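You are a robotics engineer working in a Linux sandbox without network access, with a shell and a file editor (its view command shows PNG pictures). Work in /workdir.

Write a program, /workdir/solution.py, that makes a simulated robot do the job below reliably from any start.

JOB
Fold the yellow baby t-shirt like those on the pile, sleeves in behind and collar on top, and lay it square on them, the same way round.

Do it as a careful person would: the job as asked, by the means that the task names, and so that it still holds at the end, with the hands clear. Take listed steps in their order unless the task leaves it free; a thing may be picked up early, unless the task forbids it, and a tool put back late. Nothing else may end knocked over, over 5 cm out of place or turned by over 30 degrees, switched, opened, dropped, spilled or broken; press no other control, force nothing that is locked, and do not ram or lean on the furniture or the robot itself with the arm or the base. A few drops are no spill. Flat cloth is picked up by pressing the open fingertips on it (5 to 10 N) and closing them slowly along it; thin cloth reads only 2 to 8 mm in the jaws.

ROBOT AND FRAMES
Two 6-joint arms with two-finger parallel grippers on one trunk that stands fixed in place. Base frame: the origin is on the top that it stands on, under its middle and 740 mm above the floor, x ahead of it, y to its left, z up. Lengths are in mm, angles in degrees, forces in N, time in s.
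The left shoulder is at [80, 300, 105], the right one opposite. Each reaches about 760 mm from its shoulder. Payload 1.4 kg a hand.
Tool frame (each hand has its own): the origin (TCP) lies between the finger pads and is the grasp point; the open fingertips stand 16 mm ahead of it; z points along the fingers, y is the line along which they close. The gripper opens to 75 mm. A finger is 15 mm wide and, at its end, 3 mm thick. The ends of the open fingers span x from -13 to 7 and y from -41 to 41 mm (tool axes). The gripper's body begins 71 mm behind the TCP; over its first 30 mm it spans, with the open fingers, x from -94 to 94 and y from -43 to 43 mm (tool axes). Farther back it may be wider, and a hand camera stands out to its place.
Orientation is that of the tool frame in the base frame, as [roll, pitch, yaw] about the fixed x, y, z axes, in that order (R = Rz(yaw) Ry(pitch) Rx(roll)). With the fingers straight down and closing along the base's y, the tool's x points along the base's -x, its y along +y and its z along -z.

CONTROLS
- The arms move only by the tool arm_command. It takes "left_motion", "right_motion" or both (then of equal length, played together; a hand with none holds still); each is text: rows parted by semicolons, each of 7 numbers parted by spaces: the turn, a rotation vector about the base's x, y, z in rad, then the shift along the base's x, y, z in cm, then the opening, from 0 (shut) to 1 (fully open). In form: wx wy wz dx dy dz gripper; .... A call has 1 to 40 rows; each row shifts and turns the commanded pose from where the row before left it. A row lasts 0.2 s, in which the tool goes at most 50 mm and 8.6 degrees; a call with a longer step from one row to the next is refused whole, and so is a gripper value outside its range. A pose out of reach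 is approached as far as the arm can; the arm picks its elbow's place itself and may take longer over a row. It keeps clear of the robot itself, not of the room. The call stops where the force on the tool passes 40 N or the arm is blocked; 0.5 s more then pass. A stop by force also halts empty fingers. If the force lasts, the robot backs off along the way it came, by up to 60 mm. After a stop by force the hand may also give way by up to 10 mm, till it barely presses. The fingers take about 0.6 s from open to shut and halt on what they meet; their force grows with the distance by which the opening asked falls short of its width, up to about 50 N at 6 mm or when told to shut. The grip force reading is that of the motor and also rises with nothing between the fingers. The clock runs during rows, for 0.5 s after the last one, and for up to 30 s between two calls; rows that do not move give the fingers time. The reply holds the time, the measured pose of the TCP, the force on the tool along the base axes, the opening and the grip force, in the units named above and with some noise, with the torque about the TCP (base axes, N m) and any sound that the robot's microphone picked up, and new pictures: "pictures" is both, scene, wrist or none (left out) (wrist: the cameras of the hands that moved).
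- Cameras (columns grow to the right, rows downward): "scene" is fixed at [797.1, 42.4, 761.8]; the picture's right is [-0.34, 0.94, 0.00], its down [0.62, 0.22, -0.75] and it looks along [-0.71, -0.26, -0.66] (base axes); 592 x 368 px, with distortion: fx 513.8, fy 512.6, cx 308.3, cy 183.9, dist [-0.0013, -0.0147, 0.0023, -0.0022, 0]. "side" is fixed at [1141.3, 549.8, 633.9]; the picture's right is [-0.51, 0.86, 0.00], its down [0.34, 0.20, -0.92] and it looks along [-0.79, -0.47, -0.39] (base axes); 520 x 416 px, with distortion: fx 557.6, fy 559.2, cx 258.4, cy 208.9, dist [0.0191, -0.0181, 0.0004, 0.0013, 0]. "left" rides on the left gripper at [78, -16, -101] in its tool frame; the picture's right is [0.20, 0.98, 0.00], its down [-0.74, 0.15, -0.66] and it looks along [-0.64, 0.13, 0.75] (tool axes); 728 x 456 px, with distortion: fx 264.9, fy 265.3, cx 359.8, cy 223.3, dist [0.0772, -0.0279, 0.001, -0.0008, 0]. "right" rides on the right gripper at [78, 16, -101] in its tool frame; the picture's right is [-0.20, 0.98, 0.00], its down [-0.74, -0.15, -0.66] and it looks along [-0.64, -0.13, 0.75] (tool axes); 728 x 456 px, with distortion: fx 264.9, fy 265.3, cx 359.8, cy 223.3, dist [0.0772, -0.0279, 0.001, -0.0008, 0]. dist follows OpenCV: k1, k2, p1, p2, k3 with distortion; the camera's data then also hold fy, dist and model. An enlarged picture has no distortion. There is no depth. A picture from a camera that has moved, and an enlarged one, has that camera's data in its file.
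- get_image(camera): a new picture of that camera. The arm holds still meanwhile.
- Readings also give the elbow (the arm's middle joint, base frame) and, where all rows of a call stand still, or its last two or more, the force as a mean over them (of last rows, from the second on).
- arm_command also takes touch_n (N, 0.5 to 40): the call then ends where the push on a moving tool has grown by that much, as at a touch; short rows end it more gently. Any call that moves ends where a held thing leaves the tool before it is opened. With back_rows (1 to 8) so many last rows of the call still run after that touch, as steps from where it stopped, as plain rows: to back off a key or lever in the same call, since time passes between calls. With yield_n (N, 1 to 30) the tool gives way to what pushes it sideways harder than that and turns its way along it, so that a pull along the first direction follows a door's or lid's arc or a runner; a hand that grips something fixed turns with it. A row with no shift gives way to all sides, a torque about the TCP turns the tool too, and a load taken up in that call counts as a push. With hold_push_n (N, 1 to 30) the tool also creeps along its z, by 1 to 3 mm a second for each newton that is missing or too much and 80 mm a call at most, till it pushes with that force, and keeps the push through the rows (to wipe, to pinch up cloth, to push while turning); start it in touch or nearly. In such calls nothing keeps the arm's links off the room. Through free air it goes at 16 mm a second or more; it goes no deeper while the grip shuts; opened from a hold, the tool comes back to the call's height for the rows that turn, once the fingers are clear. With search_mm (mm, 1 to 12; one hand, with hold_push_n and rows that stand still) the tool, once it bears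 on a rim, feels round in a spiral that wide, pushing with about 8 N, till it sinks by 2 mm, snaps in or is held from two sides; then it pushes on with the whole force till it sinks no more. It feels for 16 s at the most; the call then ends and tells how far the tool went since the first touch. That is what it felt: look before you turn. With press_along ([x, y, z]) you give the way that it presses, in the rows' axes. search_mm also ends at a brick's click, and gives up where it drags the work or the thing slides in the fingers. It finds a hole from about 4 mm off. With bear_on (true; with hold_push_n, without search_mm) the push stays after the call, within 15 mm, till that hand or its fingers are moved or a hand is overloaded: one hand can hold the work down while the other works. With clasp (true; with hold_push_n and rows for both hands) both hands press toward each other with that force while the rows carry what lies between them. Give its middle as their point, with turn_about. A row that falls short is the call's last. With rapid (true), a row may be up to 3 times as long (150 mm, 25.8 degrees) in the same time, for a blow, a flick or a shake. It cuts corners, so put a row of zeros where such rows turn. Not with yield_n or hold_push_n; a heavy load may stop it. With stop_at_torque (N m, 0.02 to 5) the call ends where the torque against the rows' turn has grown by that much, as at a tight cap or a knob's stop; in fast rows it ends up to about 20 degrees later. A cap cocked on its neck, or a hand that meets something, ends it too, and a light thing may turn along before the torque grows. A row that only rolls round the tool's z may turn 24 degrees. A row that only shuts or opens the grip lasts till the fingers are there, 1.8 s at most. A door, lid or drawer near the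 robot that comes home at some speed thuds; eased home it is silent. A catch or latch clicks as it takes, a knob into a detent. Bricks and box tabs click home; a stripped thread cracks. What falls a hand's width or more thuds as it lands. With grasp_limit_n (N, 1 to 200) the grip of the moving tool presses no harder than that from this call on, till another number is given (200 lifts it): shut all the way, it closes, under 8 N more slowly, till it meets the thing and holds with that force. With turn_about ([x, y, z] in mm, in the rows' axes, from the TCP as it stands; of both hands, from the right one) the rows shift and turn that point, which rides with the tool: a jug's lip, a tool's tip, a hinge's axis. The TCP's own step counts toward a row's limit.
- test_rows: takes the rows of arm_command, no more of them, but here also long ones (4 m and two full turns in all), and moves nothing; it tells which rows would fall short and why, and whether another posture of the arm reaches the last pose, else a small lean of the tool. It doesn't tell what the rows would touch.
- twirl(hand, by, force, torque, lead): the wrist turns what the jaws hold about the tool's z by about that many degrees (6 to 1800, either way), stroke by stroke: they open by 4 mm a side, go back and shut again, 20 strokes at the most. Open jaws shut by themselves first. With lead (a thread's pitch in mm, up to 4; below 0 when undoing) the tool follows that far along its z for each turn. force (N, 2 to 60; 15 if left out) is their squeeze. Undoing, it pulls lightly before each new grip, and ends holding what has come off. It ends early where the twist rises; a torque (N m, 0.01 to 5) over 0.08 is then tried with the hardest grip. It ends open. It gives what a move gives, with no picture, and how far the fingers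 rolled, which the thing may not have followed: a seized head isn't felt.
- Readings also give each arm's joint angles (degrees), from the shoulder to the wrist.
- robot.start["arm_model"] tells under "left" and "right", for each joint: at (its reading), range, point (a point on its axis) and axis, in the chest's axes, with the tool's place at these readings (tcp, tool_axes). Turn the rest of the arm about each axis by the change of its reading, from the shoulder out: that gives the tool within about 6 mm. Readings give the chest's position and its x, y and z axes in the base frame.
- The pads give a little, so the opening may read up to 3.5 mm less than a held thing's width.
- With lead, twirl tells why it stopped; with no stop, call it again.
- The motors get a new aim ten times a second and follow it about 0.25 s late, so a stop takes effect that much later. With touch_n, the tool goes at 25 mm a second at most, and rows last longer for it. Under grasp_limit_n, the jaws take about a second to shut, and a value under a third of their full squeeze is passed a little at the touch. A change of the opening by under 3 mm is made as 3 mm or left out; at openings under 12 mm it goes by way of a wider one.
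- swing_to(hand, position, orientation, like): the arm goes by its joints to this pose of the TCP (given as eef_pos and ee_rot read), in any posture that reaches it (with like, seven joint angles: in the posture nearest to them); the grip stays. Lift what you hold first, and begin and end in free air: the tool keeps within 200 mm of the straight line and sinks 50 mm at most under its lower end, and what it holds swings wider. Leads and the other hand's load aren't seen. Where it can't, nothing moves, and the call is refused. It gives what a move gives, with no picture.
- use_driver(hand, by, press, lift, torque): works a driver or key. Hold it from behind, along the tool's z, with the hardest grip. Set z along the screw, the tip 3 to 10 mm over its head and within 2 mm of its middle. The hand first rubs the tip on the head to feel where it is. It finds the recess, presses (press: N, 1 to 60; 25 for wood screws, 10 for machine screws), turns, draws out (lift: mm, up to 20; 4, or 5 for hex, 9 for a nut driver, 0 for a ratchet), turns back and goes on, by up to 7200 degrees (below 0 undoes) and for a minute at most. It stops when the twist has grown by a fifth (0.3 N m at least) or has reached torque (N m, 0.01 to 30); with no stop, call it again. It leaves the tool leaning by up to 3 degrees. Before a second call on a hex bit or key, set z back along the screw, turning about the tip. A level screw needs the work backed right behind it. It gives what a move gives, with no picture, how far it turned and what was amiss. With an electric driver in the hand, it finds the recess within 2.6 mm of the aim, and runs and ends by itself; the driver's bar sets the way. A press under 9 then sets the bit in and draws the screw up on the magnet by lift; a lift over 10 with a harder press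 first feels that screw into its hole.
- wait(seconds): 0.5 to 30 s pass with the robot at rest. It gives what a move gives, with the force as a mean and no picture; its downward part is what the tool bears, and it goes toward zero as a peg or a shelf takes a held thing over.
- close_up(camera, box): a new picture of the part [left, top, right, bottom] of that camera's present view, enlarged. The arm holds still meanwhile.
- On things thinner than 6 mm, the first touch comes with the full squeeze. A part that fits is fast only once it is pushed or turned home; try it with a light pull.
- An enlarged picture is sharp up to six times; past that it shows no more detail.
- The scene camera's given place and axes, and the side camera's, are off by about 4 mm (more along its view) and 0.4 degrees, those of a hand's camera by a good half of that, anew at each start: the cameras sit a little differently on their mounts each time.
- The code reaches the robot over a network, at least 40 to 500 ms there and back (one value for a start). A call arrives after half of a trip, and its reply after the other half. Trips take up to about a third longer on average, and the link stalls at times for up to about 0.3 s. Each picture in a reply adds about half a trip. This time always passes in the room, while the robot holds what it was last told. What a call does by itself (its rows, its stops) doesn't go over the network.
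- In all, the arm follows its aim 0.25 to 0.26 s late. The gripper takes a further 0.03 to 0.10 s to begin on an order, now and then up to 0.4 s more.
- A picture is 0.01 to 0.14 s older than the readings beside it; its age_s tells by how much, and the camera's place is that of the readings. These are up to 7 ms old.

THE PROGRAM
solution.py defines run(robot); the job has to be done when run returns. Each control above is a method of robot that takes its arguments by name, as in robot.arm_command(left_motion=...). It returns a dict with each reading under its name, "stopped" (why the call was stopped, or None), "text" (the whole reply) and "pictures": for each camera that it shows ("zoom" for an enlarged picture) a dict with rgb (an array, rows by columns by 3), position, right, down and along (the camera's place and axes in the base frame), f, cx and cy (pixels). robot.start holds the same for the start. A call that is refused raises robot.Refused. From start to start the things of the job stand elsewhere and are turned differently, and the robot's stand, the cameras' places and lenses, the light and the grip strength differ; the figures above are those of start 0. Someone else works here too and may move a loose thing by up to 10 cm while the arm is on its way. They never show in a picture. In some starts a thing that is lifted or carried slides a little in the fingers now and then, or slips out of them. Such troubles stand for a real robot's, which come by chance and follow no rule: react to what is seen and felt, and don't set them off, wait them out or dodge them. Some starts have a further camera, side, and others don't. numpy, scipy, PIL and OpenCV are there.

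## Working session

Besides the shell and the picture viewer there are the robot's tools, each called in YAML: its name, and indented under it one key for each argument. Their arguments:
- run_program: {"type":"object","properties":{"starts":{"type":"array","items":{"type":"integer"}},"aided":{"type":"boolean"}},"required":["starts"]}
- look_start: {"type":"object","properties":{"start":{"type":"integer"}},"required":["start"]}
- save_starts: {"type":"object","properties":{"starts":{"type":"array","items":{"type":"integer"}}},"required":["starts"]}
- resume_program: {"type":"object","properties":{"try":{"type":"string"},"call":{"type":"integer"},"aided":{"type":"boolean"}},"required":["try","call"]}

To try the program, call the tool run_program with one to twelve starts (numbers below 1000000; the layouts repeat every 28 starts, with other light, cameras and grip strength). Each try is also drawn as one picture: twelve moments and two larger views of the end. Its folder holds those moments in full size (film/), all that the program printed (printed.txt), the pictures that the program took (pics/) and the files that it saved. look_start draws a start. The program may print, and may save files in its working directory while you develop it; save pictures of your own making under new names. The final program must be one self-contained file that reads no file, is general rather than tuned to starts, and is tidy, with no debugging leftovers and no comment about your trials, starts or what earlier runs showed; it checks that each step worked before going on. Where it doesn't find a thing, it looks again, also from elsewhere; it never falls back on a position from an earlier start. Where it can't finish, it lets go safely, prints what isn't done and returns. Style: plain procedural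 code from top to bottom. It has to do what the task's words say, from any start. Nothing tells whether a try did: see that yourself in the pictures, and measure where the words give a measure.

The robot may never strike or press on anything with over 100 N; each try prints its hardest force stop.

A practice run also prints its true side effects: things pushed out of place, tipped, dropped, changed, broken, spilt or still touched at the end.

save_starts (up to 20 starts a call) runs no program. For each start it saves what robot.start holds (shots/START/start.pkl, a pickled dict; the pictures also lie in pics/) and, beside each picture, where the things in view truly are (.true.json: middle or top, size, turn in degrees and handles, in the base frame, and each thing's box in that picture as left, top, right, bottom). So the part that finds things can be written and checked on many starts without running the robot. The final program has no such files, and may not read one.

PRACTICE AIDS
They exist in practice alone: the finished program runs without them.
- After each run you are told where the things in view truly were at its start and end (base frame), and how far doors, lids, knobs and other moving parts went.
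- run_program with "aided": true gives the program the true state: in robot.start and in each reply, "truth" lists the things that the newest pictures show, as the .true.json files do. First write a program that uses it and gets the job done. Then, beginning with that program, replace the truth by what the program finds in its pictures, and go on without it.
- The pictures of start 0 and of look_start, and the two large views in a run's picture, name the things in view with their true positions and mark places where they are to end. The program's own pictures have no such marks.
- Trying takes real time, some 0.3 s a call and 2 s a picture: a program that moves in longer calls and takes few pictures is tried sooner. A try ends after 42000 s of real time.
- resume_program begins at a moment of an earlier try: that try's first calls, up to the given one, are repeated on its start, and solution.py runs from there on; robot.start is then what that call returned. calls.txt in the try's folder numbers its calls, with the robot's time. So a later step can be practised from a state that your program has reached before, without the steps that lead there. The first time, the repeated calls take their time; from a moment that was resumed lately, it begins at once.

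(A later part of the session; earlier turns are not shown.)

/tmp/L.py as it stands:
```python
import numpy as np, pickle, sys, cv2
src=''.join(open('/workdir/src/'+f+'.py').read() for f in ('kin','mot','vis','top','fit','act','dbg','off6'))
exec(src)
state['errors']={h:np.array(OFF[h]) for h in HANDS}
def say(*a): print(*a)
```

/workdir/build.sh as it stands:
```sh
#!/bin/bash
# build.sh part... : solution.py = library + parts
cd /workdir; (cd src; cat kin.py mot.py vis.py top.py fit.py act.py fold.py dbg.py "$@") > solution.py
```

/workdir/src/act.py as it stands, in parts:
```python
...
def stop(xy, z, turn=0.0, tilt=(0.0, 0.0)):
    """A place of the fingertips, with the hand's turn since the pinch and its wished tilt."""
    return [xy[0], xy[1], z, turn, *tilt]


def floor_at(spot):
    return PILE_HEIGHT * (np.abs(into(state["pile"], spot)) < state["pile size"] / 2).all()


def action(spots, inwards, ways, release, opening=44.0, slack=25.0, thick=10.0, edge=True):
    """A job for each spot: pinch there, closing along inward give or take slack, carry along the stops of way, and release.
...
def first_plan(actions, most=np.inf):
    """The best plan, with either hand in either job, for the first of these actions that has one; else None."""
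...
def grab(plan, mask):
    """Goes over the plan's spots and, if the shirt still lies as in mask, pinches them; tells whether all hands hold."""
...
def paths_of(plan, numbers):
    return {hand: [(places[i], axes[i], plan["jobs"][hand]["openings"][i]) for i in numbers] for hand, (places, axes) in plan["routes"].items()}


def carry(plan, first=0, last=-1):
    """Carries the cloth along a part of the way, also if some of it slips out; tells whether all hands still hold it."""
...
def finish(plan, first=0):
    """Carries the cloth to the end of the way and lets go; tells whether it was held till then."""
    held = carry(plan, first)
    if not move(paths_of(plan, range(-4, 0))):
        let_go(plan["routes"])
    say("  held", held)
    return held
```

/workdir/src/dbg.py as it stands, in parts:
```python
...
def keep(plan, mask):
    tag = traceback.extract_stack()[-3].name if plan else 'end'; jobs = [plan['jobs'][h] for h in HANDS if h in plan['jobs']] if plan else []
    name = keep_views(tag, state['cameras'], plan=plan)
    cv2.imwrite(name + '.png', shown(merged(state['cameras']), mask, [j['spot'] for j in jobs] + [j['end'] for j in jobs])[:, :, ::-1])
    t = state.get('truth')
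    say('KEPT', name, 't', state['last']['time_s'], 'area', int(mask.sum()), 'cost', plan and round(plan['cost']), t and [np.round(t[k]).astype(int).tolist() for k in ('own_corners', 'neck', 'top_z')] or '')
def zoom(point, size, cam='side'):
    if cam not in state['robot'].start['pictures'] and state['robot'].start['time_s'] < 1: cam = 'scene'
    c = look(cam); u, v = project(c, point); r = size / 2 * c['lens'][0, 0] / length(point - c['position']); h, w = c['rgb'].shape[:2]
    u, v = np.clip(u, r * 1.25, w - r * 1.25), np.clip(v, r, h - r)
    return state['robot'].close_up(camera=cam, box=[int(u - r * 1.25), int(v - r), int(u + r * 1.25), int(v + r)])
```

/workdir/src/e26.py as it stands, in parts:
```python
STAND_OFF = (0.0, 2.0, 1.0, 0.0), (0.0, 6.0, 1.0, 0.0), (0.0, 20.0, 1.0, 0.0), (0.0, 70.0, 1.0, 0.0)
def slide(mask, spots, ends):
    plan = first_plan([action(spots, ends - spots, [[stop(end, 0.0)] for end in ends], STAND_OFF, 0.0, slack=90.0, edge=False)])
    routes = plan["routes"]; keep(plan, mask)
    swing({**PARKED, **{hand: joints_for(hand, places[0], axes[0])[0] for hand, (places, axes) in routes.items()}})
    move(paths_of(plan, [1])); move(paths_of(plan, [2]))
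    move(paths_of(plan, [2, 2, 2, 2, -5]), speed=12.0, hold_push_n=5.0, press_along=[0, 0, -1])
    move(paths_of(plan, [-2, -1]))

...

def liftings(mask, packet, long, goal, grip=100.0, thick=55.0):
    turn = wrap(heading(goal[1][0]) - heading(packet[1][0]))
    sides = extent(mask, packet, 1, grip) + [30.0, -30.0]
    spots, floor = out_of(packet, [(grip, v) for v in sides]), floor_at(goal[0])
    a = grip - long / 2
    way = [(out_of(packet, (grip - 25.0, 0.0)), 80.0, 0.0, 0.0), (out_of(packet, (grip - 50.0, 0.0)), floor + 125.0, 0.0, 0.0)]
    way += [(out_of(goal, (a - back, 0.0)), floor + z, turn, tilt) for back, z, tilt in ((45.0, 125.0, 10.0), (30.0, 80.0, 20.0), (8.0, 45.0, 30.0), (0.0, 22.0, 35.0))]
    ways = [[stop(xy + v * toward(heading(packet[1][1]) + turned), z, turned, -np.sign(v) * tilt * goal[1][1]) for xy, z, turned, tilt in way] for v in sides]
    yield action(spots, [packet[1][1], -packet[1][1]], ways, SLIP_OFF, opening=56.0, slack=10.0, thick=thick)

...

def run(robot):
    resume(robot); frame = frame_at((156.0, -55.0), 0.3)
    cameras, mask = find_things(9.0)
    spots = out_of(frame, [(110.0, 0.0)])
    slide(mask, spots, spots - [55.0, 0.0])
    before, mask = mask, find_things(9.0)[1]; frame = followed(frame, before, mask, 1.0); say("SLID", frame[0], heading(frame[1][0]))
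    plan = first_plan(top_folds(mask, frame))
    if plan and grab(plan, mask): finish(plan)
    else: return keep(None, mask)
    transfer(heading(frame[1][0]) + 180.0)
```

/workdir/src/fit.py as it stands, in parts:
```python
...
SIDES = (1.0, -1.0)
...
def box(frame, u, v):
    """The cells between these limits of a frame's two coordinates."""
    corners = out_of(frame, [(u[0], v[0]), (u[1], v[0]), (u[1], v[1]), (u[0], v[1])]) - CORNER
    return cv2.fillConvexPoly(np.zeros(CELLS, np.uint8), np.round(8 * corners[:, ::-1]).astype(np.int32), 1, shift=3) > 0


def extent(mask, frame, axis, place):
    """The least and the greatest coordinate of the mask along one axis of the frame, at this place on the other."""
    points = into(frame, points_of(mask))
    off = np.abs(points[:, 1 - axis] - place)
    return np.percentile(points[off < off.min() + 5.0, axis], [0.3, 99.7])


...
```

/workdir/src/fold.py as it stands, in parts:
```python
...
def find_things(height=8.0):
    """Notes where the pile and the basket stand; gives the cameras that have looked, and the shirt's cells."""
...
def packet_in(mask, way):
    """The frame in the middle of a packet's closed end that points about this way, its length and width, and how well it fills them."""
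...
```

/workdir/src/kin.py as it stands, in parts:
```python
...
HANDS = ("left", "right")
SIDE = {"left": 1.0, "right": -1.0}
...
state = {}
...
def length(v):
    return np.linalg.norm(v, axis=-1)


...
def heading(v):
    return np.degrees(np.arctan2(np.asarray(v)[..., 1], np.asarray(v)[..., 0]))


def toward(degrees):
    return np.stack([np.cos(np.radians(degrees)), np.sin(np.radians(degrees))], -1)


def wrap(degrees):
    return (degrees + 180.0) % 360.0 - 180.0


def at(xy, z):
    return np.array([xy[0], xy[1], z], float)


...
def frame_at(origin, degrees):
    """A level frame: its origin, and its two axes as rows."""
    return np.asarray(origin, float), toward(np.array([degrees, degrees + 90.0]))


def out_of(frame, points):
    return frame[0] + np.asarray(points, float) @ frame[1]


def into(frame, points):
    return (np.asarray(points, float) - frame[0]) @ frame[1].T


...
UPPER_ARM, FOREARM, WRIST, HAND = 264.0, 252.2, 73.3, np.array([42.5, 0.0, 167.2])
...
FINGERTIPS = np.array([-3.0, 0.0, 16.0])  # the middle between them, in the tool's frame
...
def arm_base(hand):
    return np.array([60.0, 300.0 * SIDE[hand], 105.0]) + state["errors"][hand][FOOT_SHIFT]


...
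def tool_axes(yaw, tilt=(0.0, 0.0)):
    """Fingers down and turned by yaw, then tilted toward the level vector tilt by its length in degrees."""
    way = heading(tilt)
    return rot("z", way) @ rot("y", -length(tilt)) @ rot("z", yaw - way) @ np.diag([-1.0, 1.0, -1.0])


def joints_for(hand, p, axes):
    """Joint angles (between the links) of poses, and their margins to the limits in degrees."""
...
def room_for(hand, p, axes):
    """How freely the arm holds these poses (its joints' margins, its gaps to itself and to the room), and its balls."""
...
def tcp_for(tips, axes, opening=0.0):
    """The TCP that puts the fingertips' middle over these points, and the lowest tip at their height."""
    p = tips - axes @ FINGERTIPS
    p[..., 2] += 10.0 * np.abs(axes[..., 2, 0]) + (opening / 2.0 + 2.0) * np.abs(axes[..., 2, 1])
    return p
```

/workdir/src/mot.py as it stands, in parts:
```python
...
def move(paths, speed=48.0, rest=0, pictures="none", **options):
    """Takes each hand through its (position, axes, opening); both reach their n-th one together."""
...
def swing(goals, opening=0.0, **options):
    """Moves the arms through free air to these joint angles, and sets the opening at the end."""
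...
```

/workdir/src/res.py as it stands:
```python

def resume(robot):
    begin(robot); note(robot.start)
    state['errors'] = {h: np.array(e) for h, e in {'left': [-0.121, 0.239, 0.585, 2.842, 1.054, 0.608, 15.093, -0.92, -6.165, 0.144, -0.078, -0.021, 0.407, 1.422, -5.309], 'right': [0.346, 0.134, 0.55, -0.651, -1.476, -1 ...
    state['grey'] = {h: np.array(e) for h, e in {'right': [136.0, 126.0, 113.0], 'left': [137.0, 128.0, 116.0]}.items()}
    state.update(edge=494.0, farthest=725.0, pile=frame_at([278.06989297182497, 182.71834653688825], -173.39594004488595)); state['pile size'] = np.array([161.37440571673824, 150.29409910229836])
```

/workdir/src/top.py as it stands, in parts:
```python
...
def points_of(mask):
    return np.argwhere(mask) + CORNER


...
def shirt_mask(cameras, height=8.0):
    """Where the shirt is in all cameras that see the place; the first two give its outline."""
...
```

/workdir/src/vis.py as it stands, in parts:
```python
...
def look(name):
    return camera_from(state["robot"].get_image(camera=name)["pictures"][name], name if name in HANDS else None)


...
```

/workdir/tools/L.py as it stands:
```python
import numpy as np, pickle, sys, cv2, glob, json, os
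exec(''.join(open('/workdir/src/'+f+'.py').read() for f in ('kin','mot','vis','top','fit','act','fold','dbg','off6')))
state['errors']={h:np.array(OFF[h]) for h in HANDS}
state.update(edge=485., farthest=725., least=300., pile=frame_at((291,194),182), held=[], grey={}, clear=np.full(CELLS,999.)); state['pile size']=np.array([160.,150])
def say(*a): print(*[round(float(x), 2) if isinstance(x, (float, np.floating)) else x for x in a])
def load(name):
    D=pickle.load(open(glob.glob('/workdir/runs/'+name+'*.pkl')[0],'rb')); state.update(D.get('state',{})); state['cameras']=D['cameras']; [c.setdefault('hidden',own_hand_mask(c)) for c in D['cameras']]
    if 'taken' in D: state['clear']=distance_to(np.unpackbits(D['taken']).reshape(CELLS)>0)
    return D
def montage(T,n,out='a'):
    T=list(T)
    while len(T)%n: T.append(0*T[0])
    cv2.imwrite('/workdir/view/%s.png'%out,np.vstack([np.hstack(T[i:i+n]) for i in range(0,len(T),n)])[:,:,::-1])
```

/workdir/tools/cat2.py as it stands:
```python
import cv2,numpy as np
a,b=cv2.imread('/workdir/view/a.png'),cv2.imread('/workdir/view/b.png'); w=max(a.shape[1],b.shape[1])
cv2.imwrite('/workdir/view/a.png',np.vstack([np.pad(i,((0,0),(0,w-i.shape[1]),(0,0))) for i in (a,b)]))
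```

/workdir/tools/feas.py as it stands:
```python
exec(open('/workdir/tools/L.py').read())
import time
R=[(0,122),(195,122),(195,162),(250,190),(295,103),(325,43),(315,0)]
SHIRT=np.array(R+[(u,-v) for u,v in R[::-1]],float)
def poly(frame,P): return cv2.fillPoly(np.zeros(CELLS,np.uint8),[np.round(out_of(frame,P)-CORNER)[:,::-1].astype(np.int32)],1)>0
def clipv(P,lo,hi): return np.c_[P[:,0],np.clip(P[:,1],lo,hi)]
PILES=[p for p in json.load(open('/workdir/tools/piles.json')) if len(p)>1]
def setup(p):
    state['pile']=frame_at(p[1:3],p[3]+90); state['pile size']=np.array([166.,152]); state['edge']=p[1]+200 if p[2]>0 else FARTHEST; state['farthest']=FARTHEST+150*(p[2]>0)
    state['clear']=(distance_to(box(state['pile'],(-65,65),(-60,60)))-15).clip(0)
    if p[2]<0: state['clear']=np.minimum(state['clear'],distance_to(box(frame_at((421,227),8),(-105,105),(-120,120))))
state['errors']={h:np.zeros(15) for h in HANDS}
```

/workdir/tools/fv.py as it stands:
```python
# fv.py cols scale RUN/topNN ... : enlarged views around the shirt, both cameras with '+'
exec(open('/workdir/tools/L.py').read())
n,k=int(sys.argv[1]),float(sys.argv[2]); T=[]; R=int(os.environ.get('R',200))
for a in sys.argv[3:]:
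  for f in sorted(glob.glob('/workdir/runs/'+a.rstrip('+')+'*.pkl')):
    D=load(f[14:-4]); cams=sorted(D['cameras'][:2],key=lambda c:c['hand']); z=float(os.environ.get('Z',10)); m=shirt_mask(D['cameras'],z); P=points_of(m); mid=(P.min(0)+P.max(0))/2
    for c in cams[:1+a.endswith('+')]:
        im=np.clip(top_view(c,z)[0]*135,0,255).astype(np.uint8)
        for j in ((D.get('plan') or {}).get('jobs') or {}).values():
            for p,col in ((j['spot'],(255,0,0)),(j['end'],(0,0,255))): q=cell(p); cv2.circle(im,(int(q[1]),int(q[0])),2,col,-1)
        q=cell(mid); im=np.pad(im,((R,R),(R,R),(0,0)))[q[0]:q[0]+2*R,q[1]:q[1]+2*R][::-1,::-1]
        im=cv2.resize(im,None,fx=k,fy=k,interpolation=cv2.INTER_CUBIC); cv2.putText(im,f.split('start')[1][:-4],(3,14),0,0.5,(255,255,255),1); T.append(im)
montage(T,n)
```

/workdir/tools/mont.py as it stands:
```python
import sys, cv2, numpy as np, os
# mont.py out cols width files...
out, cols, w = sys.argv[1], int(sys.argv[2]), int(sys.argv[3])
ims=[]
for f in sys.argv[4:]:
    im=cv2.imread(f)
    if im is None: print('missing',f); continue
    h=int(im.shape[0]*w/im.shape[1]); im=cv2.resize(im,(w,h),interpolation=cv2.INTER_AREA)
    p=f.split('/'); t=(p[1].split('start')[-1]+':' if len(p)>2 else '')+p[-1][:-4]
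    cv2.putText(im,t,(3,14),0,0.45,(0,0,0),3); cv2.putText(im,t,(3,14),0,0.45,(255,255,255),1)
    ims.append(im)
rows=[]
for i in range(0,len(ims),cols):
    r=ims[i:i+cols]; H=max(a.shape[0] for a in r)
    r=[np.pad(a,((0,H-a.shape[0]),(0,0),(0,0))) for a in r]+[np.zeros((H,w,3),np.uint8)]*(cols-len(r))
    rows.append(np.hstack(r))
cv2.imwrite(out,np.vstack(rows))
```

View /workdir/view/a.png

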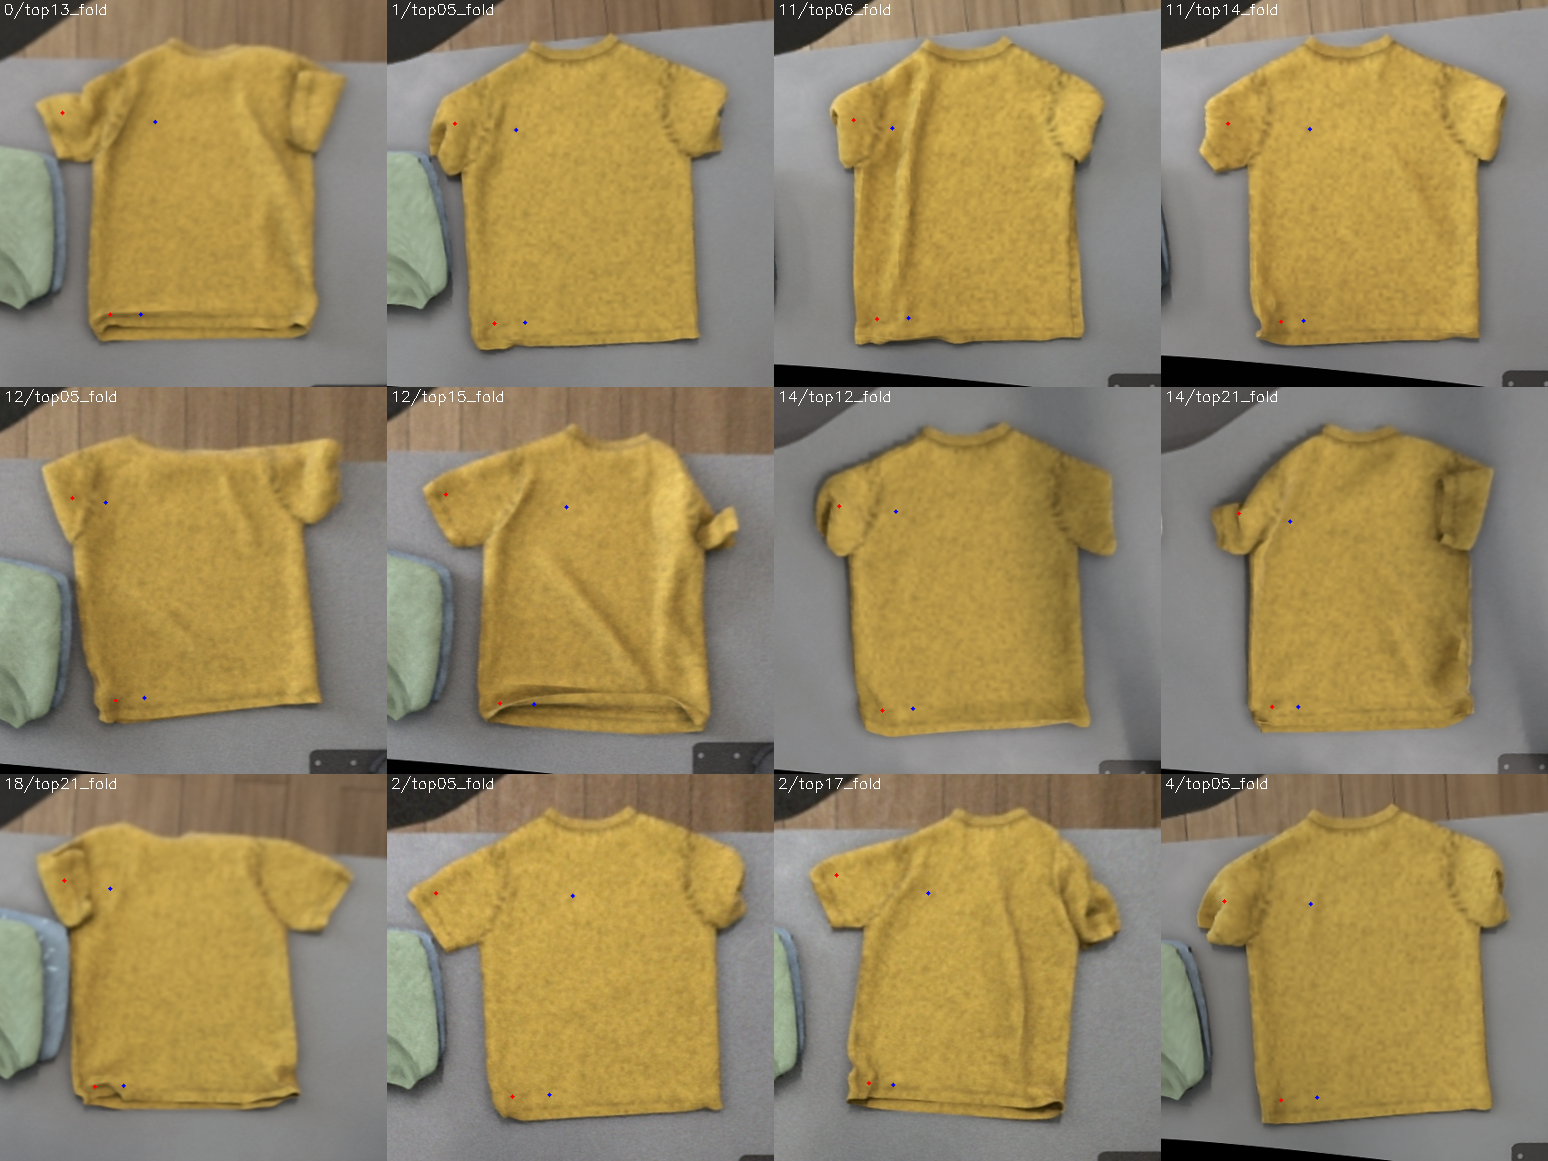

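```bash
cd /workdir; sed -n '76,84p' runs/054_start1/calls.txt; python3 - <<'E'
s=open('/workdir/src/e26.py').read(); open('/workdir/src/e26lib.py','w').write(s[:s.index('def run(')])
E
cat > src/e27.py <<'E'

def spade(hand, frame, u, v, z, slope, opening, sense):
    """The pose that puts the lower fingertip here."""
    inward = frame[1][1] * SIDE[hand]
    axes = tool_axes(heading(inward) + 90.0 * sense, (90.0 - slope) * inward)
    return at(out_of(frame, (u, v)), z) - axes @ (FINGERTIPS - [0.0, np.sign(axes[2, 1]) * (opening / 2 + 3.0), 0.0]), axes, opening

def spade_paths(mask, packet, long, goal, grip=95.0, slope=22.0):
    paths = {}
    for hand, edge in zip(HANDS, extent(mask, packet, 1, grip)):
        s = SIDE[hand]; found = []; a = grip - long / 2; v = edge + 42 * s
        for sense in SIDES:
            path = [spade(hand, *x, sense) for x in [(packet, grip, edge - 16 * s, 70, slope + 10, 70), (packet, grip, edge - 16 * s, 15, slope, 70), (packet, grip, edge - 16 * s, 0, slope, 70),
                (packet, grip, edge + 34 * s, 0, slope, 70), (packet, grip, edge + 38 * s, 10, slope, 40), (packet, grip, v, 24, slope, 10), (packet, grip, v, 28, slope, 0), (packet, grip, v, 31, slope, 0),
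                (packet, grip - 10, v, 130, slope + 10, 0), (goal, a - 25, v, 140, slope + 10, 0), (goal, a - 10, v, 80, slope + 5, 0), (goal, a, v, 50, slope, 0),
                (goal, a, v - 2 * s, 46, slope, 30), (goal, a, v - 5 * s, 46, slope, 60), (goal, a, v - 65 * s, 46, slope + 10, 60), (goal, a, v - 70 * s, 110, slope + 15, 60)]]
            room = room_for(hand, np.array([p[0] for p in path]), np.array([p[1] for p in path]))[0]
            say(hand, sense, room.min(1).round(), room.argmin(1)); found.append((np.minimum(room.min(1), 3).sum(), path))
        paths[hand] = max(found, key=lambda f: f[0])[1]
    return paths

def run(robot):
    resume(robot)
    cameras, mask = find_things(18.0); packet, size, fill = packet_in(mask, 180.0)
    spots = out_of(packet, [(70.0, 35.0)]); slide(mask, spots, spots + [35.0, -55.0])
    cameras, mask = find_things(18.0); packet, size, fill = packet_in(mask, 180.0); say("PACKET", packet[0], heading(packet[1][0]), size, fill); keep(None, mask)
    P = spade_paths(mask, packet, size[0], state["pile"]); part = lambda *n: {h: [P[h][i] for i in n] for h in HANDS}; mid = at(points_of(mask).mean(0), 30)
    swing({h: joints_for(h, *P[h][0][:2])[0] for h in HANDS}, 70.0)
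    move(part(1, 2)); move(part(2, 2, 2, 3), speed=10.0, hold_push_n=3.0, press_along=[0, 0, -1]); zoom(mid, 220)
    move(part(4, 5, 6, 7)); zoom(mid, 220)
    move(part(8, 9)); zoom(at(state["pile"][0], 90), 240)
    move(part(10, 11, 12, 13, 14, 15), speed=25.0)
    cameras, mask = find_things(58.0); keep(None, mask); zoom(at(state["pile"][0], 50), 200)
    say("RESULT", np.percentile(into(state["pile"], points_of(mask)), [0.2, 99.8], axis=0).T.ravel())
E
python3 - <<'E'
exec(open('/workdir/tools/L.py').read()); exec(open('/workdir/src/e27.py').read())
D=load('054_start1/top03'); pk=frame_at((343,-110),177); m=box(pk,(0,180),(-80,80))
spade_paths(m,pk,180,state['pile'])
E
```

```text
76 274.6 s arm_command
77 279.1 s arm_command
78 284.4 s arm_command
79 285.9 s get_image
80 286.7 s close_up
81 290.5 s arm_command
82 292.4 s arm_command
83 294.1 s arm_command
84 297.1 s arm_command
left 1.0 [ 34.  -0.  -3.   5.   3.   3.   3.   4.  43.   5.  -3. -12. -10.  -9.  -6.  -4.] [9 9 9 9 9 9 9 9 4 7 7 7 7 7 7 7]
left -1.0 [ -1.   2.  -4.   5.   3.   3.   3.   4.   2. -35. -25. -14. -16. -17. -13. -18.] [5 9 9 9 9 9 9 9 5 5 5 5 5 5 5 5]
right 1.0 [-45. -23. -23. -63. -65. -63. -61. -61. -56.  -1.   3.   8.   8.   8.  -3.  -6.] [5 5 5 5 5 5 5 5 5 5 5 5 5 5 5 5]
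right -1.0 [ -2. -14. -15.  -5.  -5.  -6.  -6.  -7.  17.  41.  22.  13.  12.  15.  32.  43.] [7 7 7 7 7 7 7 7 7 4 9 9 9 9 9 4]
```

```bash
cd /workdir
sed -i 's/+ \[30.0, -30.0\]/+ [38.0, -38.0]/; s/opening=56.0, slack=10.0/opening=64.0, slack=10.0/; s/grip=100.0, thick=55.0/grip=92.0, thick=28.0/' src/e26lib.py
cat > src/e27.py <<'E'

def run(robot):
    resume(robot)
    cameras, mask = find_things(18.0); packet, size, fill = packet_in(mask, 180.0); say("PACKET", packet[0], heading(packet[1][0]), size, fill)
    mask2 = mask & box(frame_at((0, 0), 0), (0, 500), (-130, 22))
    plan = first_plan(liftings(mask2, packet, size[0], state["pile"])); mid = points_of(mask).mean(0)
    if grab(plan, mask):
        look("left"); look("right")
        carry(plan, 0, 1); look("left"); look("right"); zoom(at(mid, 60), 240); zoom(at(mid, 60), 240, 'scene')
        carry(plan, 1, 3); zoom(at(state["pile"][0], 100), 260); finish(plan, 3)
    cameras, mask = find_things(58.0); keep(None, mask); zoom(at(state["pile"][0], 50), 200)
    say("RESULT", np.percentile(into(state["pile"], points_of(mask)), [0.2, 99.8], axis=0).T.ravel())
E
./build.sh res.py e26lib.py e27.py
```

```text
(no output)
```

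resume_program:
  try: "054_start1"
  call: 76
  aided: true

```text
start 1: the program ran to its end; ended at 327 s after 24 calls; force stops 0; side effects: none; picture: runs/055_start1/film.png
truly, at the start (base frame, mm): baby t-shirt middle [275.0, -188.0, 28.0], its own corners (two of the hem, then the upper outer ends) [[289.0, -161.0, 1.0], [252.0, -150.0, 1.0], [228.0, -229.0, 1.0], [308.0, -94.0, 24.0]], the middle of its top edge [350.0, -219.0, 8.0], 25% lying open; folded baby t-shirt middle [275.0, 183.0, 30.0], turned 97.0 degrees; folded baby t-shirt middle [278.0, 181.0, 10.0], turned 94.0 degrees
truly, at the end (base frame, mm): baby t-shirt middle [287.0, 181.0, 57.0], its own corners (two of the hem, then the upper outer ends) [[241.0, 124.0, 55.0], [232.0, 207.0, 54.0], [287.0, 229.0, 60.0], [335.0, 95.0, 30.0]], the middle of its top edge [191.0, 170.0, 42.0], 29% lying open
```

```bash
cd /workdir; cut -c1-220 runs/055_start1/log.txt | tail -14;  python3 tools/mont.py view/b.png 4 370 runs/055_*/pics/*zoom.png $(ls runs/055_*/pics/*{left,right}.png | sort | tail -8 | head -4); R=130 Z=58 python3 tools/fv.py 4 1.4 055_start1/top02+; python3 tools/cat2.py
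```

```text
  t291.8 real174 n23 l [226  17 100] lag[ 0 -1  2] F[0 0 0] w64.0/0 | r [ 213 -127   98] lag[6 3 1] F[1 2 1] w64.0/0  
  gone [0 0] 339 339
  t293.9 real176 n2 l [226  21  50] lag[ 0 -5  1] F[-1  2  1] w64.0/0 | r [ 212 -130   48] lag[ 7  6 -1] F[0 0 2] w64.0/0  
  t295.3 real181 n2 l [228  14   8] lag[-2 -2  0] F[0 0 2] w64.0/0 | r [ 219 -122    6] lag[ 6  3 -1] F[ 0 -1  2] w64.0/0  
  t298.4 real223 n10 l [232 -21   2] lag[-10   5  -5] F[-1  1  9] w8.2/46 | r [220 -91  -1] lag[ 1 -1 -5] F[ 1 -3 17] w8.2/43 PUSH 
  t301.6 real289 n3 l [252 -22  78] lag[-7  4  8] F[-1  0 -2] w8.0/45 | r [246 -91  84] lag[-5 -3 -1] F[-1  1 -1] w8.0/42  
  t308.8 real423 n8 l [319 225 159] lag[-4  1 10] F[ 1 -1  2] w7.8/44 | r [323 148 172] lag[ 2  1 -3] F[-3 -4 -3] w7.8/42  
  t311.8 real500 n3 l [273 224  55] lag[-2 -3  9] F[1 0 2] w7.8/44 | r [277 133  55] lag[ 3 10  9] F[3 4 0] w7.6/41  
  t314.0 real540 n5 l [274 251 121] lag[-6  5  8] F[ 1 -1  0] w35.6/0 | r [285 112 131] lag[-2 -3 -1] F[ 0  1 -2] w35.8/0  
  held True
  t319.0 real555 n20 l [321 302 359] lag[-2 -2  8] F[ 1  0 -1] w0.0/38 | r [ 225 -536  405] lag[-1  0 -3] F[ 0 -1  1] w0.0/38  
  t324.2 real562 n18 l [368  11 430] lag[-4  1  1] F[-2  2 -4] w0.0/38 | r [ 351 -159  384] lag[2 1 3] F[ 0 -1  2] w0.0/38  
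KEPT top02_end t 324.2 area 26035 cost None [[[241, 124, 55], [232, 207, 54], [287, 229, 60], [335, 95, 30]], [191, 170, 42], 93]
RESULT [-80.  85. -85.  92.]
```

View /workdir/view/a.png

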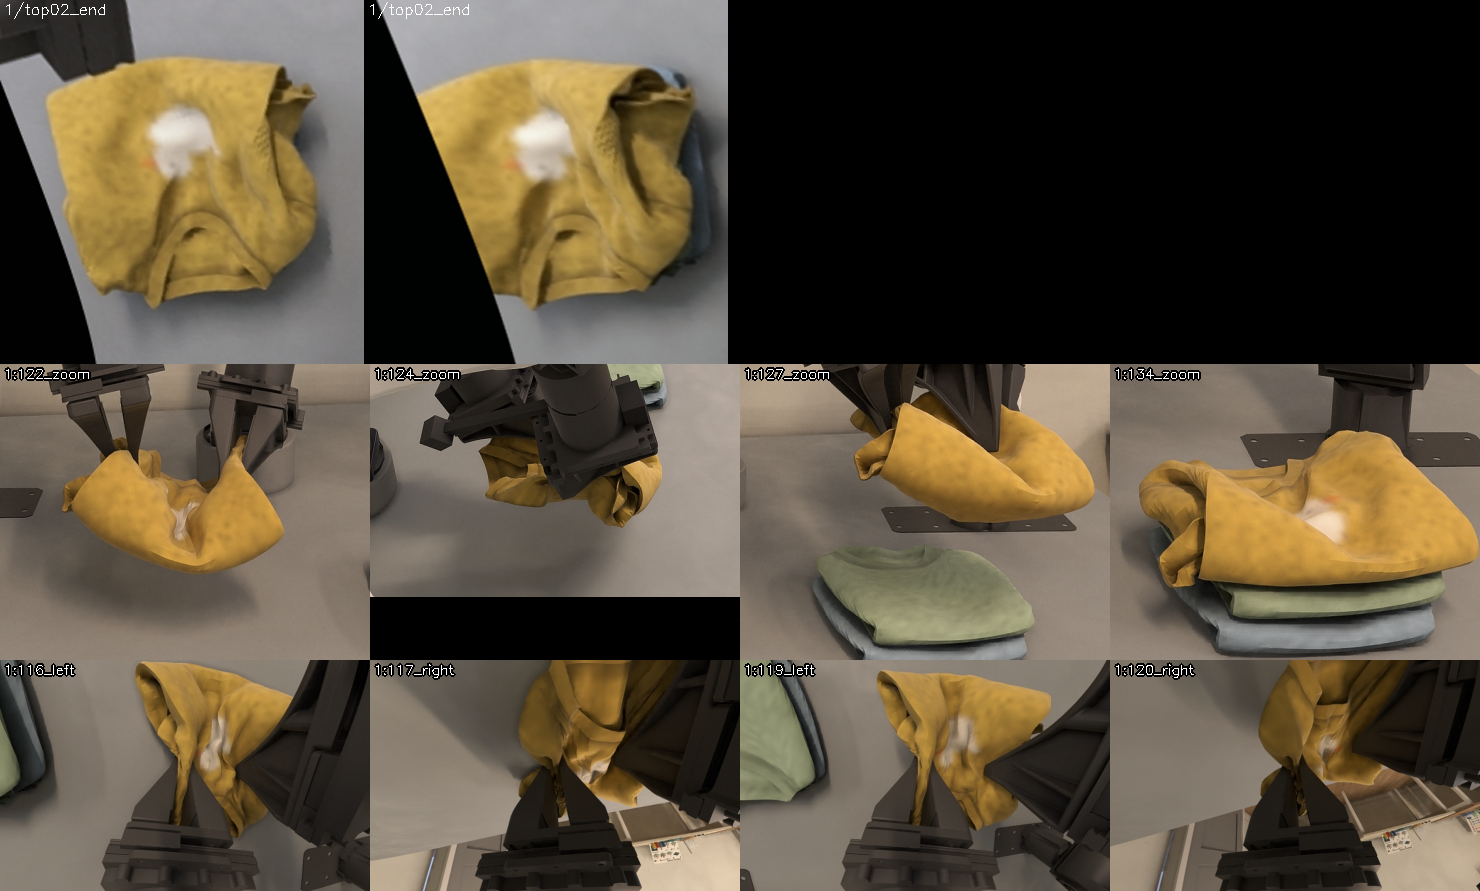

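```bash
cd /workdir
cat > /tmp/f8.py <<'E'
exec(open('/workdir/tools/feas.py').read())
for p in PILES:
    if p[2]<0 or p[0] not in (1,2,4,5,10,11,12,24,25,27): continue
    setup(p); g=state['pile']; out=[]
    for a,z in ((60,300),(45,300),(30,300),(15,300),(0,300),(-15,300)):
        T,Ln,Y=np.meshgrid(np.arange(-90,20,3.),np.arange(-60,80,3.),[60,75,90,105,120,-60,-75,-90,-105,-120],indexing='ij')
        tilt=T[...,None]*g[1][0]+Ln[...,None]*g[1][1]
        axes=tool_axes(heading(g[1][0])+Y,tilt); tips=np.broadcast_to(at(out_of(g,(a,-50)),40+z),T.shape+(3,))
        r=room_for('left',tcp_for(tips,axes),axes)[0].min(-1); c=tcp_for(tips,axes)-axes@HAND-arm_base('left'); ok=(r>3)&(length(c[...,:2])>40)
        k=np.unravel_index(np.where(ok,np.hypot(T,Ln)+0.3*abs(abs(Y)-90),999).argmin(),T.shape)
        out.append('%d:%s'%(a,(int(T[k]),int(Ln[k]),int(Y[k])) if ok.any() else '-'))
    print(p,*out)
E
python3 /tmp/f8.py
```

```text
[1, 275, 183, 97] 60:- 45:(-39, 36, 90) 30:(-42, 27, 90) 15:(-45, 12, -90) 0:(-42, 18, -90) -15:(-42, 12, -90)
[2, 259, 213, 91] 60:- 45:- 30:(-51, 18, 120) 15:(-51, 0, -90) 0:(-48, 0, -90) -15:(-45, 3, -90)
[4, 232, 225, 95] 60:- 45:- 30:- 15:- 0:- -15:(-48, 18, 90)
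[5, 239, 199, 91] 60:- 45:- 30:- 15:(-48, 24, 120) 0:(-45, 24, 90) -15:(-48, 3, -90)
[10, 223, 217, 90] 60:- 45:- 30:- 15:- 0:- -15:(-48, 18, 90)
[11, 244, 263, 98] 60:- 45:- 30:- 15:- 0:(-51, -6, -105) -15:(-48, -6, -90)
[12, 224, 141, 90] 60:- 45:- 30:(-36, 39, 90) 15:(-36, 36, 90) 0:(-39, 30, 90) -15:(-42, 18, -90)
[24, 276, 258, 96] 60:- 45:- 30:(-51, -3, -90) 15:(-48, -3, -90) 0:(-45, 12, 90) -15:(-45, 0, -90)
[25, 237, 199, 90] 60:- 45:- 30:- 15:- 0:(-45, 24, 90) -15:(-48, 0, -90)
[27, 252, 256, 95] 60:- 45:- 30:- 15:(-51, 12, 120) 0:(-48, 12, 90) -15:(-48, 0, -90)
```

```bash
cd /workdir; cat > src/e27.py <<'E'

SMOOTH_OFF = (0.0, 0.0, 1.0, 22.0), (14.0, 4.0, 0.3, 40.0), (52.0, 8.0, 0.2, 40.0), (62.0, 75.0, 0.2, 40.0)

def liftings(mask, packet, long, goal, grip=92.0, thick=28.0):
    turn = wrap(heading(goal[1][0]) - heading(packet[1][0]))
    sides = extent(mask, packet, 1, grip) + [33.0, -33.0]
    spots, floor = out_of(packet, [(grip, v) for v in sides]), floor_at(goal[0])
    a = grip - long / 2
    way = [(out_of(packet, (grip - 5.0, 0.0)), 50.0, 0.0, 20.0), (out_of(packet, (grip - 10.0, 0.0)), floor + 80.0, 0.0, 30.0)]
    way += [(out_of(goal, (a - back, 0.0)), floor + z, turn, tilt) for back, z, tilt in ((20.0, 80.0, 35.0), (8.0, 40.0, 45.0), (0.0, 16.0, 50.0))]
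    ways = [[stop(xy + (v + np.sign(v) * 0.25 * tilt) * toward(heading(packet[1][1]) + turned), z, turned, -np.sign(v) * tilt * goal[1][1]) for xy, z, turned, tilt in way] for v in sides]
    yield action(spots, [packet[1][1], -packet[1][1]], ways, SMOOTH_OFF, opening=60.0, slack=10.0, thick=thick)

def view():
    cameras, mask = find_things(58.0); keep(None, mask); zoom(at(state["pile"][0], 50), 200)
    say("RESULT", np.percentile(into(state["pile"], points_of(mask)), [0.2, 99.8], axis=0).T.ravel()); return mask

def strokes(mask):
    packet, size, fill = packet_in(mask, 180.0)
    for i, u in enumerate((35.0, 90.0)):
        spots = out_of(packet, [(u, -35.0), (u, 35.0)]); ends = out_of(packet, [(u, -50.0), (u, 50.0)])
        plan = first_plan([action(spots, spots - ends, [[stop(end, 40.0)] for end in ends], STAND_OFF, 0.0, slack=30.0, thick=80.0)])
        if not plan: say("no stroke plan"); continue
        if not i: swing({hand: joints_for(hand, places[1], axes[1])[0] for hand, (places, axes) in plan["routes"].items()})
        move(paths_of(plan, [1])); move(paths_of(plan, [2]))
        move(paths_of(plan, [2, 2, 2, -5]), speed=5.0, hold_push_n=2.0, press_along=[0, 0, -1])
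        move(paths_of(plan, [-2, -1]))

def run(robot):
    resume(robot)
    cameras, mask = find_things(18.0); packet, size, fill = packet_in(mask, 180.0); say("PACKET", packet[0], heading(packet[1][0]), size, fill)
    mask2 = mask & box(frame_at((0, 0), 0), (0, 500), (-130, 22))
    plan = first_plan(liftings(mask2, packet, size[0], state["pile"])); mid = points_of(mask).mean(0)
    if grab(plan, mask):
        carry(plan, 0, 5); zoom(at(state["pile"][0], 60), 220); finish(plan, 5)
    strokes(view()); view()
E
./build.sh res.py e26lib.py e27.py; python3 - <<'E'
exec(open('/workdir/tools/L.py').read()); exec(open('/workdir/src/e26lib.py').read()); exec(open('/workdir/src/e27.py').read())
D=load('055_start1/top01'); mask=shirt_mask(D['cameras'],18.); packet,size,fill=packet_in(mask,180)
plan=first_plan(liftings(mask & box(frame_at((0, 0), 0), (0, 500), (-130, 22)),packet,size[0],state['pile'])); print(plan['cost'])
for h,(p,ax) in plan['routes'].items(): print(h,np.degrees(np.arcsin(ax[:,:2,2]@state['pile'][1].T)).T)
packet=frame_at(out_of(state['pile'],(-86,0)),186)
for u in (35,90):
    spots = out_of(packet, [(u, -35.0), (u, 35.0)]); ends = out_of(packet, [(u, -50.0), (u, 50.0)])
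    plan = first_plan([action(spots, spots - ends, [[stop(end, 40.0)] for end in ends], STAND_OFF, 0.0, slack=30.0, thick=80.0)]); print(plan and plan['cost'])
E
```

```text
74.71837319680836
left [[-21. -22. -22. -21. -20. -13. -14. -18. -28. -25. -17. -18. -13. -12. -14.]
 [ 11.  11.  11.  13.  15.  25.  29.  31.  26.  31.  32.  31.  18.   8.   5.]]
right [[-10. -10. -10. -10. -10.  -9.  -7.  -5.  -4.  -4.  -4.  -5.  -7.  -8.  -8.]
 [ -6.  -6.  -6.  -7. -11. -24. -30. -33. -36. -42. -45. -40. -21. -13. -11.]]
3.7106369484225517
2.7559586641231073
```

resume_program:
  try: "054_start1"
  call: 76
  aided: true

```text
start 1: the program ran to its end; ended at 348 s after 27 calls; force stops 0; side effects: none; picture: runs/056_start1/film.png
truly, at the start (base frame, mm): baby t-shirt middle [275.0, -188.0, 28.0], its own corners (two of the hem, then the upper outer ends) [[289.0, -161.0, 1.0], [252.0, -150.0, 1.0], [228.0, -229.0, 1.0], [308.0, -94.0, 24.0]], the middle of its top edge [350.0, -219.0, 8.0], 25% lying open; folded baby t-shirt middle [275.0, 183.0, 30.0], turned 97.0 degrees; folded baby t-shirt middle [278.0, 181.0, 10.0], turned 94.0 degrees
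truly, at the end (base frame, mm): baby t-shirt middle [296.0, 188.0, 52.0], its own corners (two of the hem, then the upper outer ends) [[256.0, 122.0, 54.0], [240.0, 228.0, 52.0], [291.0, 247.0, 62.0], [364.0, 97.0, 29.0]], the middle of its top edge [203.0, 169.0, 42.0], 32% lying open
```

```bash
cd /workdir; cut -c1-220 runs/056_start1/log.txt | tail -28 | grep -v ' n1[2-9] \| n2[0-9] ';  python3 tools/mont.py view/b.png 3 490 runs/056_*/pics/*zoom.png; R=130 Z=58 python3 tools/fv.py 4 1.4 056_start1/top02+ 056_start1/top03+; python3 tools/cat2.py
```

```text
  pile [278. 182.] -173.74 [162. 150.]
PACKET [310. -59.] 176.4 [180. 176.] 0.9
KEPT top01_run t 284.4 area 28698 cost 74 [[[185, -103, 20], [192, -13, 12], [238, -13, 19], [284, -154, 6]], [130, -51, 3], 51]
  gone [3 0] 183 183
  t293.6 real48 n2 l [225  25  48] lag[ 0 -6  1] F[0 2 1] w60.0/0 | r [ 211 -133   47] lag[7 6 0] F[0 0 2] w60.2/0  
  t295.0 real54 n2 l [227  17   7] lag[-2 -3  1] F[0 0 2] w60.0/0 | r [ 219 -125    6] lag[ 5  2 -1] F[ 0 -1  2] w60.2/0  
  t298.1 real136 n10 l [235 -17   1] lag[-12   5  -5] F[-2  3  9] w7.8/42 | r [218 -97   0] lag[ 3  1 -5] F[ 2 -3 14] w8.4/49 PUSH 
  t306.2 real373 n8 l [274 296 131] lag[-11   2   6] F[-1  1 -2] w39.8/0 | r [290  73 142] lag[-1 -8 -5] F[-2 -3 -1] w39.6/0  
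  held True
KEPT top02_end t 316.6 area 27419 cost None [[[247, 119, 58], [238, 219, 56], [288, 239, 60], [344, 93, 31]], [198, 166, 42], 90]
RESULT [-79.  80. -96.  93.]
  t322.0 real413 n8 l [313 218 135] lag[3 6 1] F[2 0 1] w0.0/38 | r [323 156 136] lag[ 5 -1  2] F[-3 -3 -2] w0.0/38  
  t323.2 real416 n1 l [313 220 133] lag[3 3 2] F[3 0 2] w0.0/38 | r [327 154 136] lag[2 1 3] F[-3 -4 -3] w0.0/38  
  t324.6 real425 n2 l [303 220  43] lag[13  3 -1] F[-1  1  1] w0.0/38 | r [326 149  47] lag[ 3  5 -2] F[-2 -1  6] w0.0/39  
  t327.0 real473 n7 l [312 229  39] lag[ 2  9 -5] F[-2 -2  2] w0.0/38 | r [334 148  49] lag[-2 -8 -5] F[1 6 3] w0.0/38 PUSH 
  t328.6 real499 n3 l [318 234 114] lag[-4  4 -3] F[-1  0 -2] w0.0/38 | r [342 147 122] lag[-9 -6 -8] F[-3 -4 -2] w0.0/38  
  t330.2 real505 n2 l [264 213 139] lag[-2  1 -4] F[1 0 2] w0.0/38 | r [277 140 138] lag[-2  5 -1] F[3 4 3] w0.0/38  
  t331.6 real512 n2 l [253 214  47] lag[ 9  0 -4] F[-1  1  0] w0.0/38 | r [273 135  45] lag[ 2 10 -2] F[0 1 2] w0.0/38  
  t334.0 real556 n7 l [261 222  41] lag[-1  6 -5] F[ 1 -2  3] w0.0/38 | r [281 135  44] lag[-3 -5 -5] F[0 5 2] w0.0/38 PUSH 
  t335.6 real580 n3 l [265 223 115] lag[-5  6 -2] F[ 1  1 -2] w0.0/38 | r [287 137 119] lag[-9 -6 -6] F[-3 -4 -1] w0.0/38  
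KEPT top03_end t 344.8 area 27625 cost None [[[256, 122, 54], [240, 228, 52], [291, 247, 62], [364, 97, 29]], [203, 169, 42], 83]
RESULT [-88.  76. -97.  91.]
```

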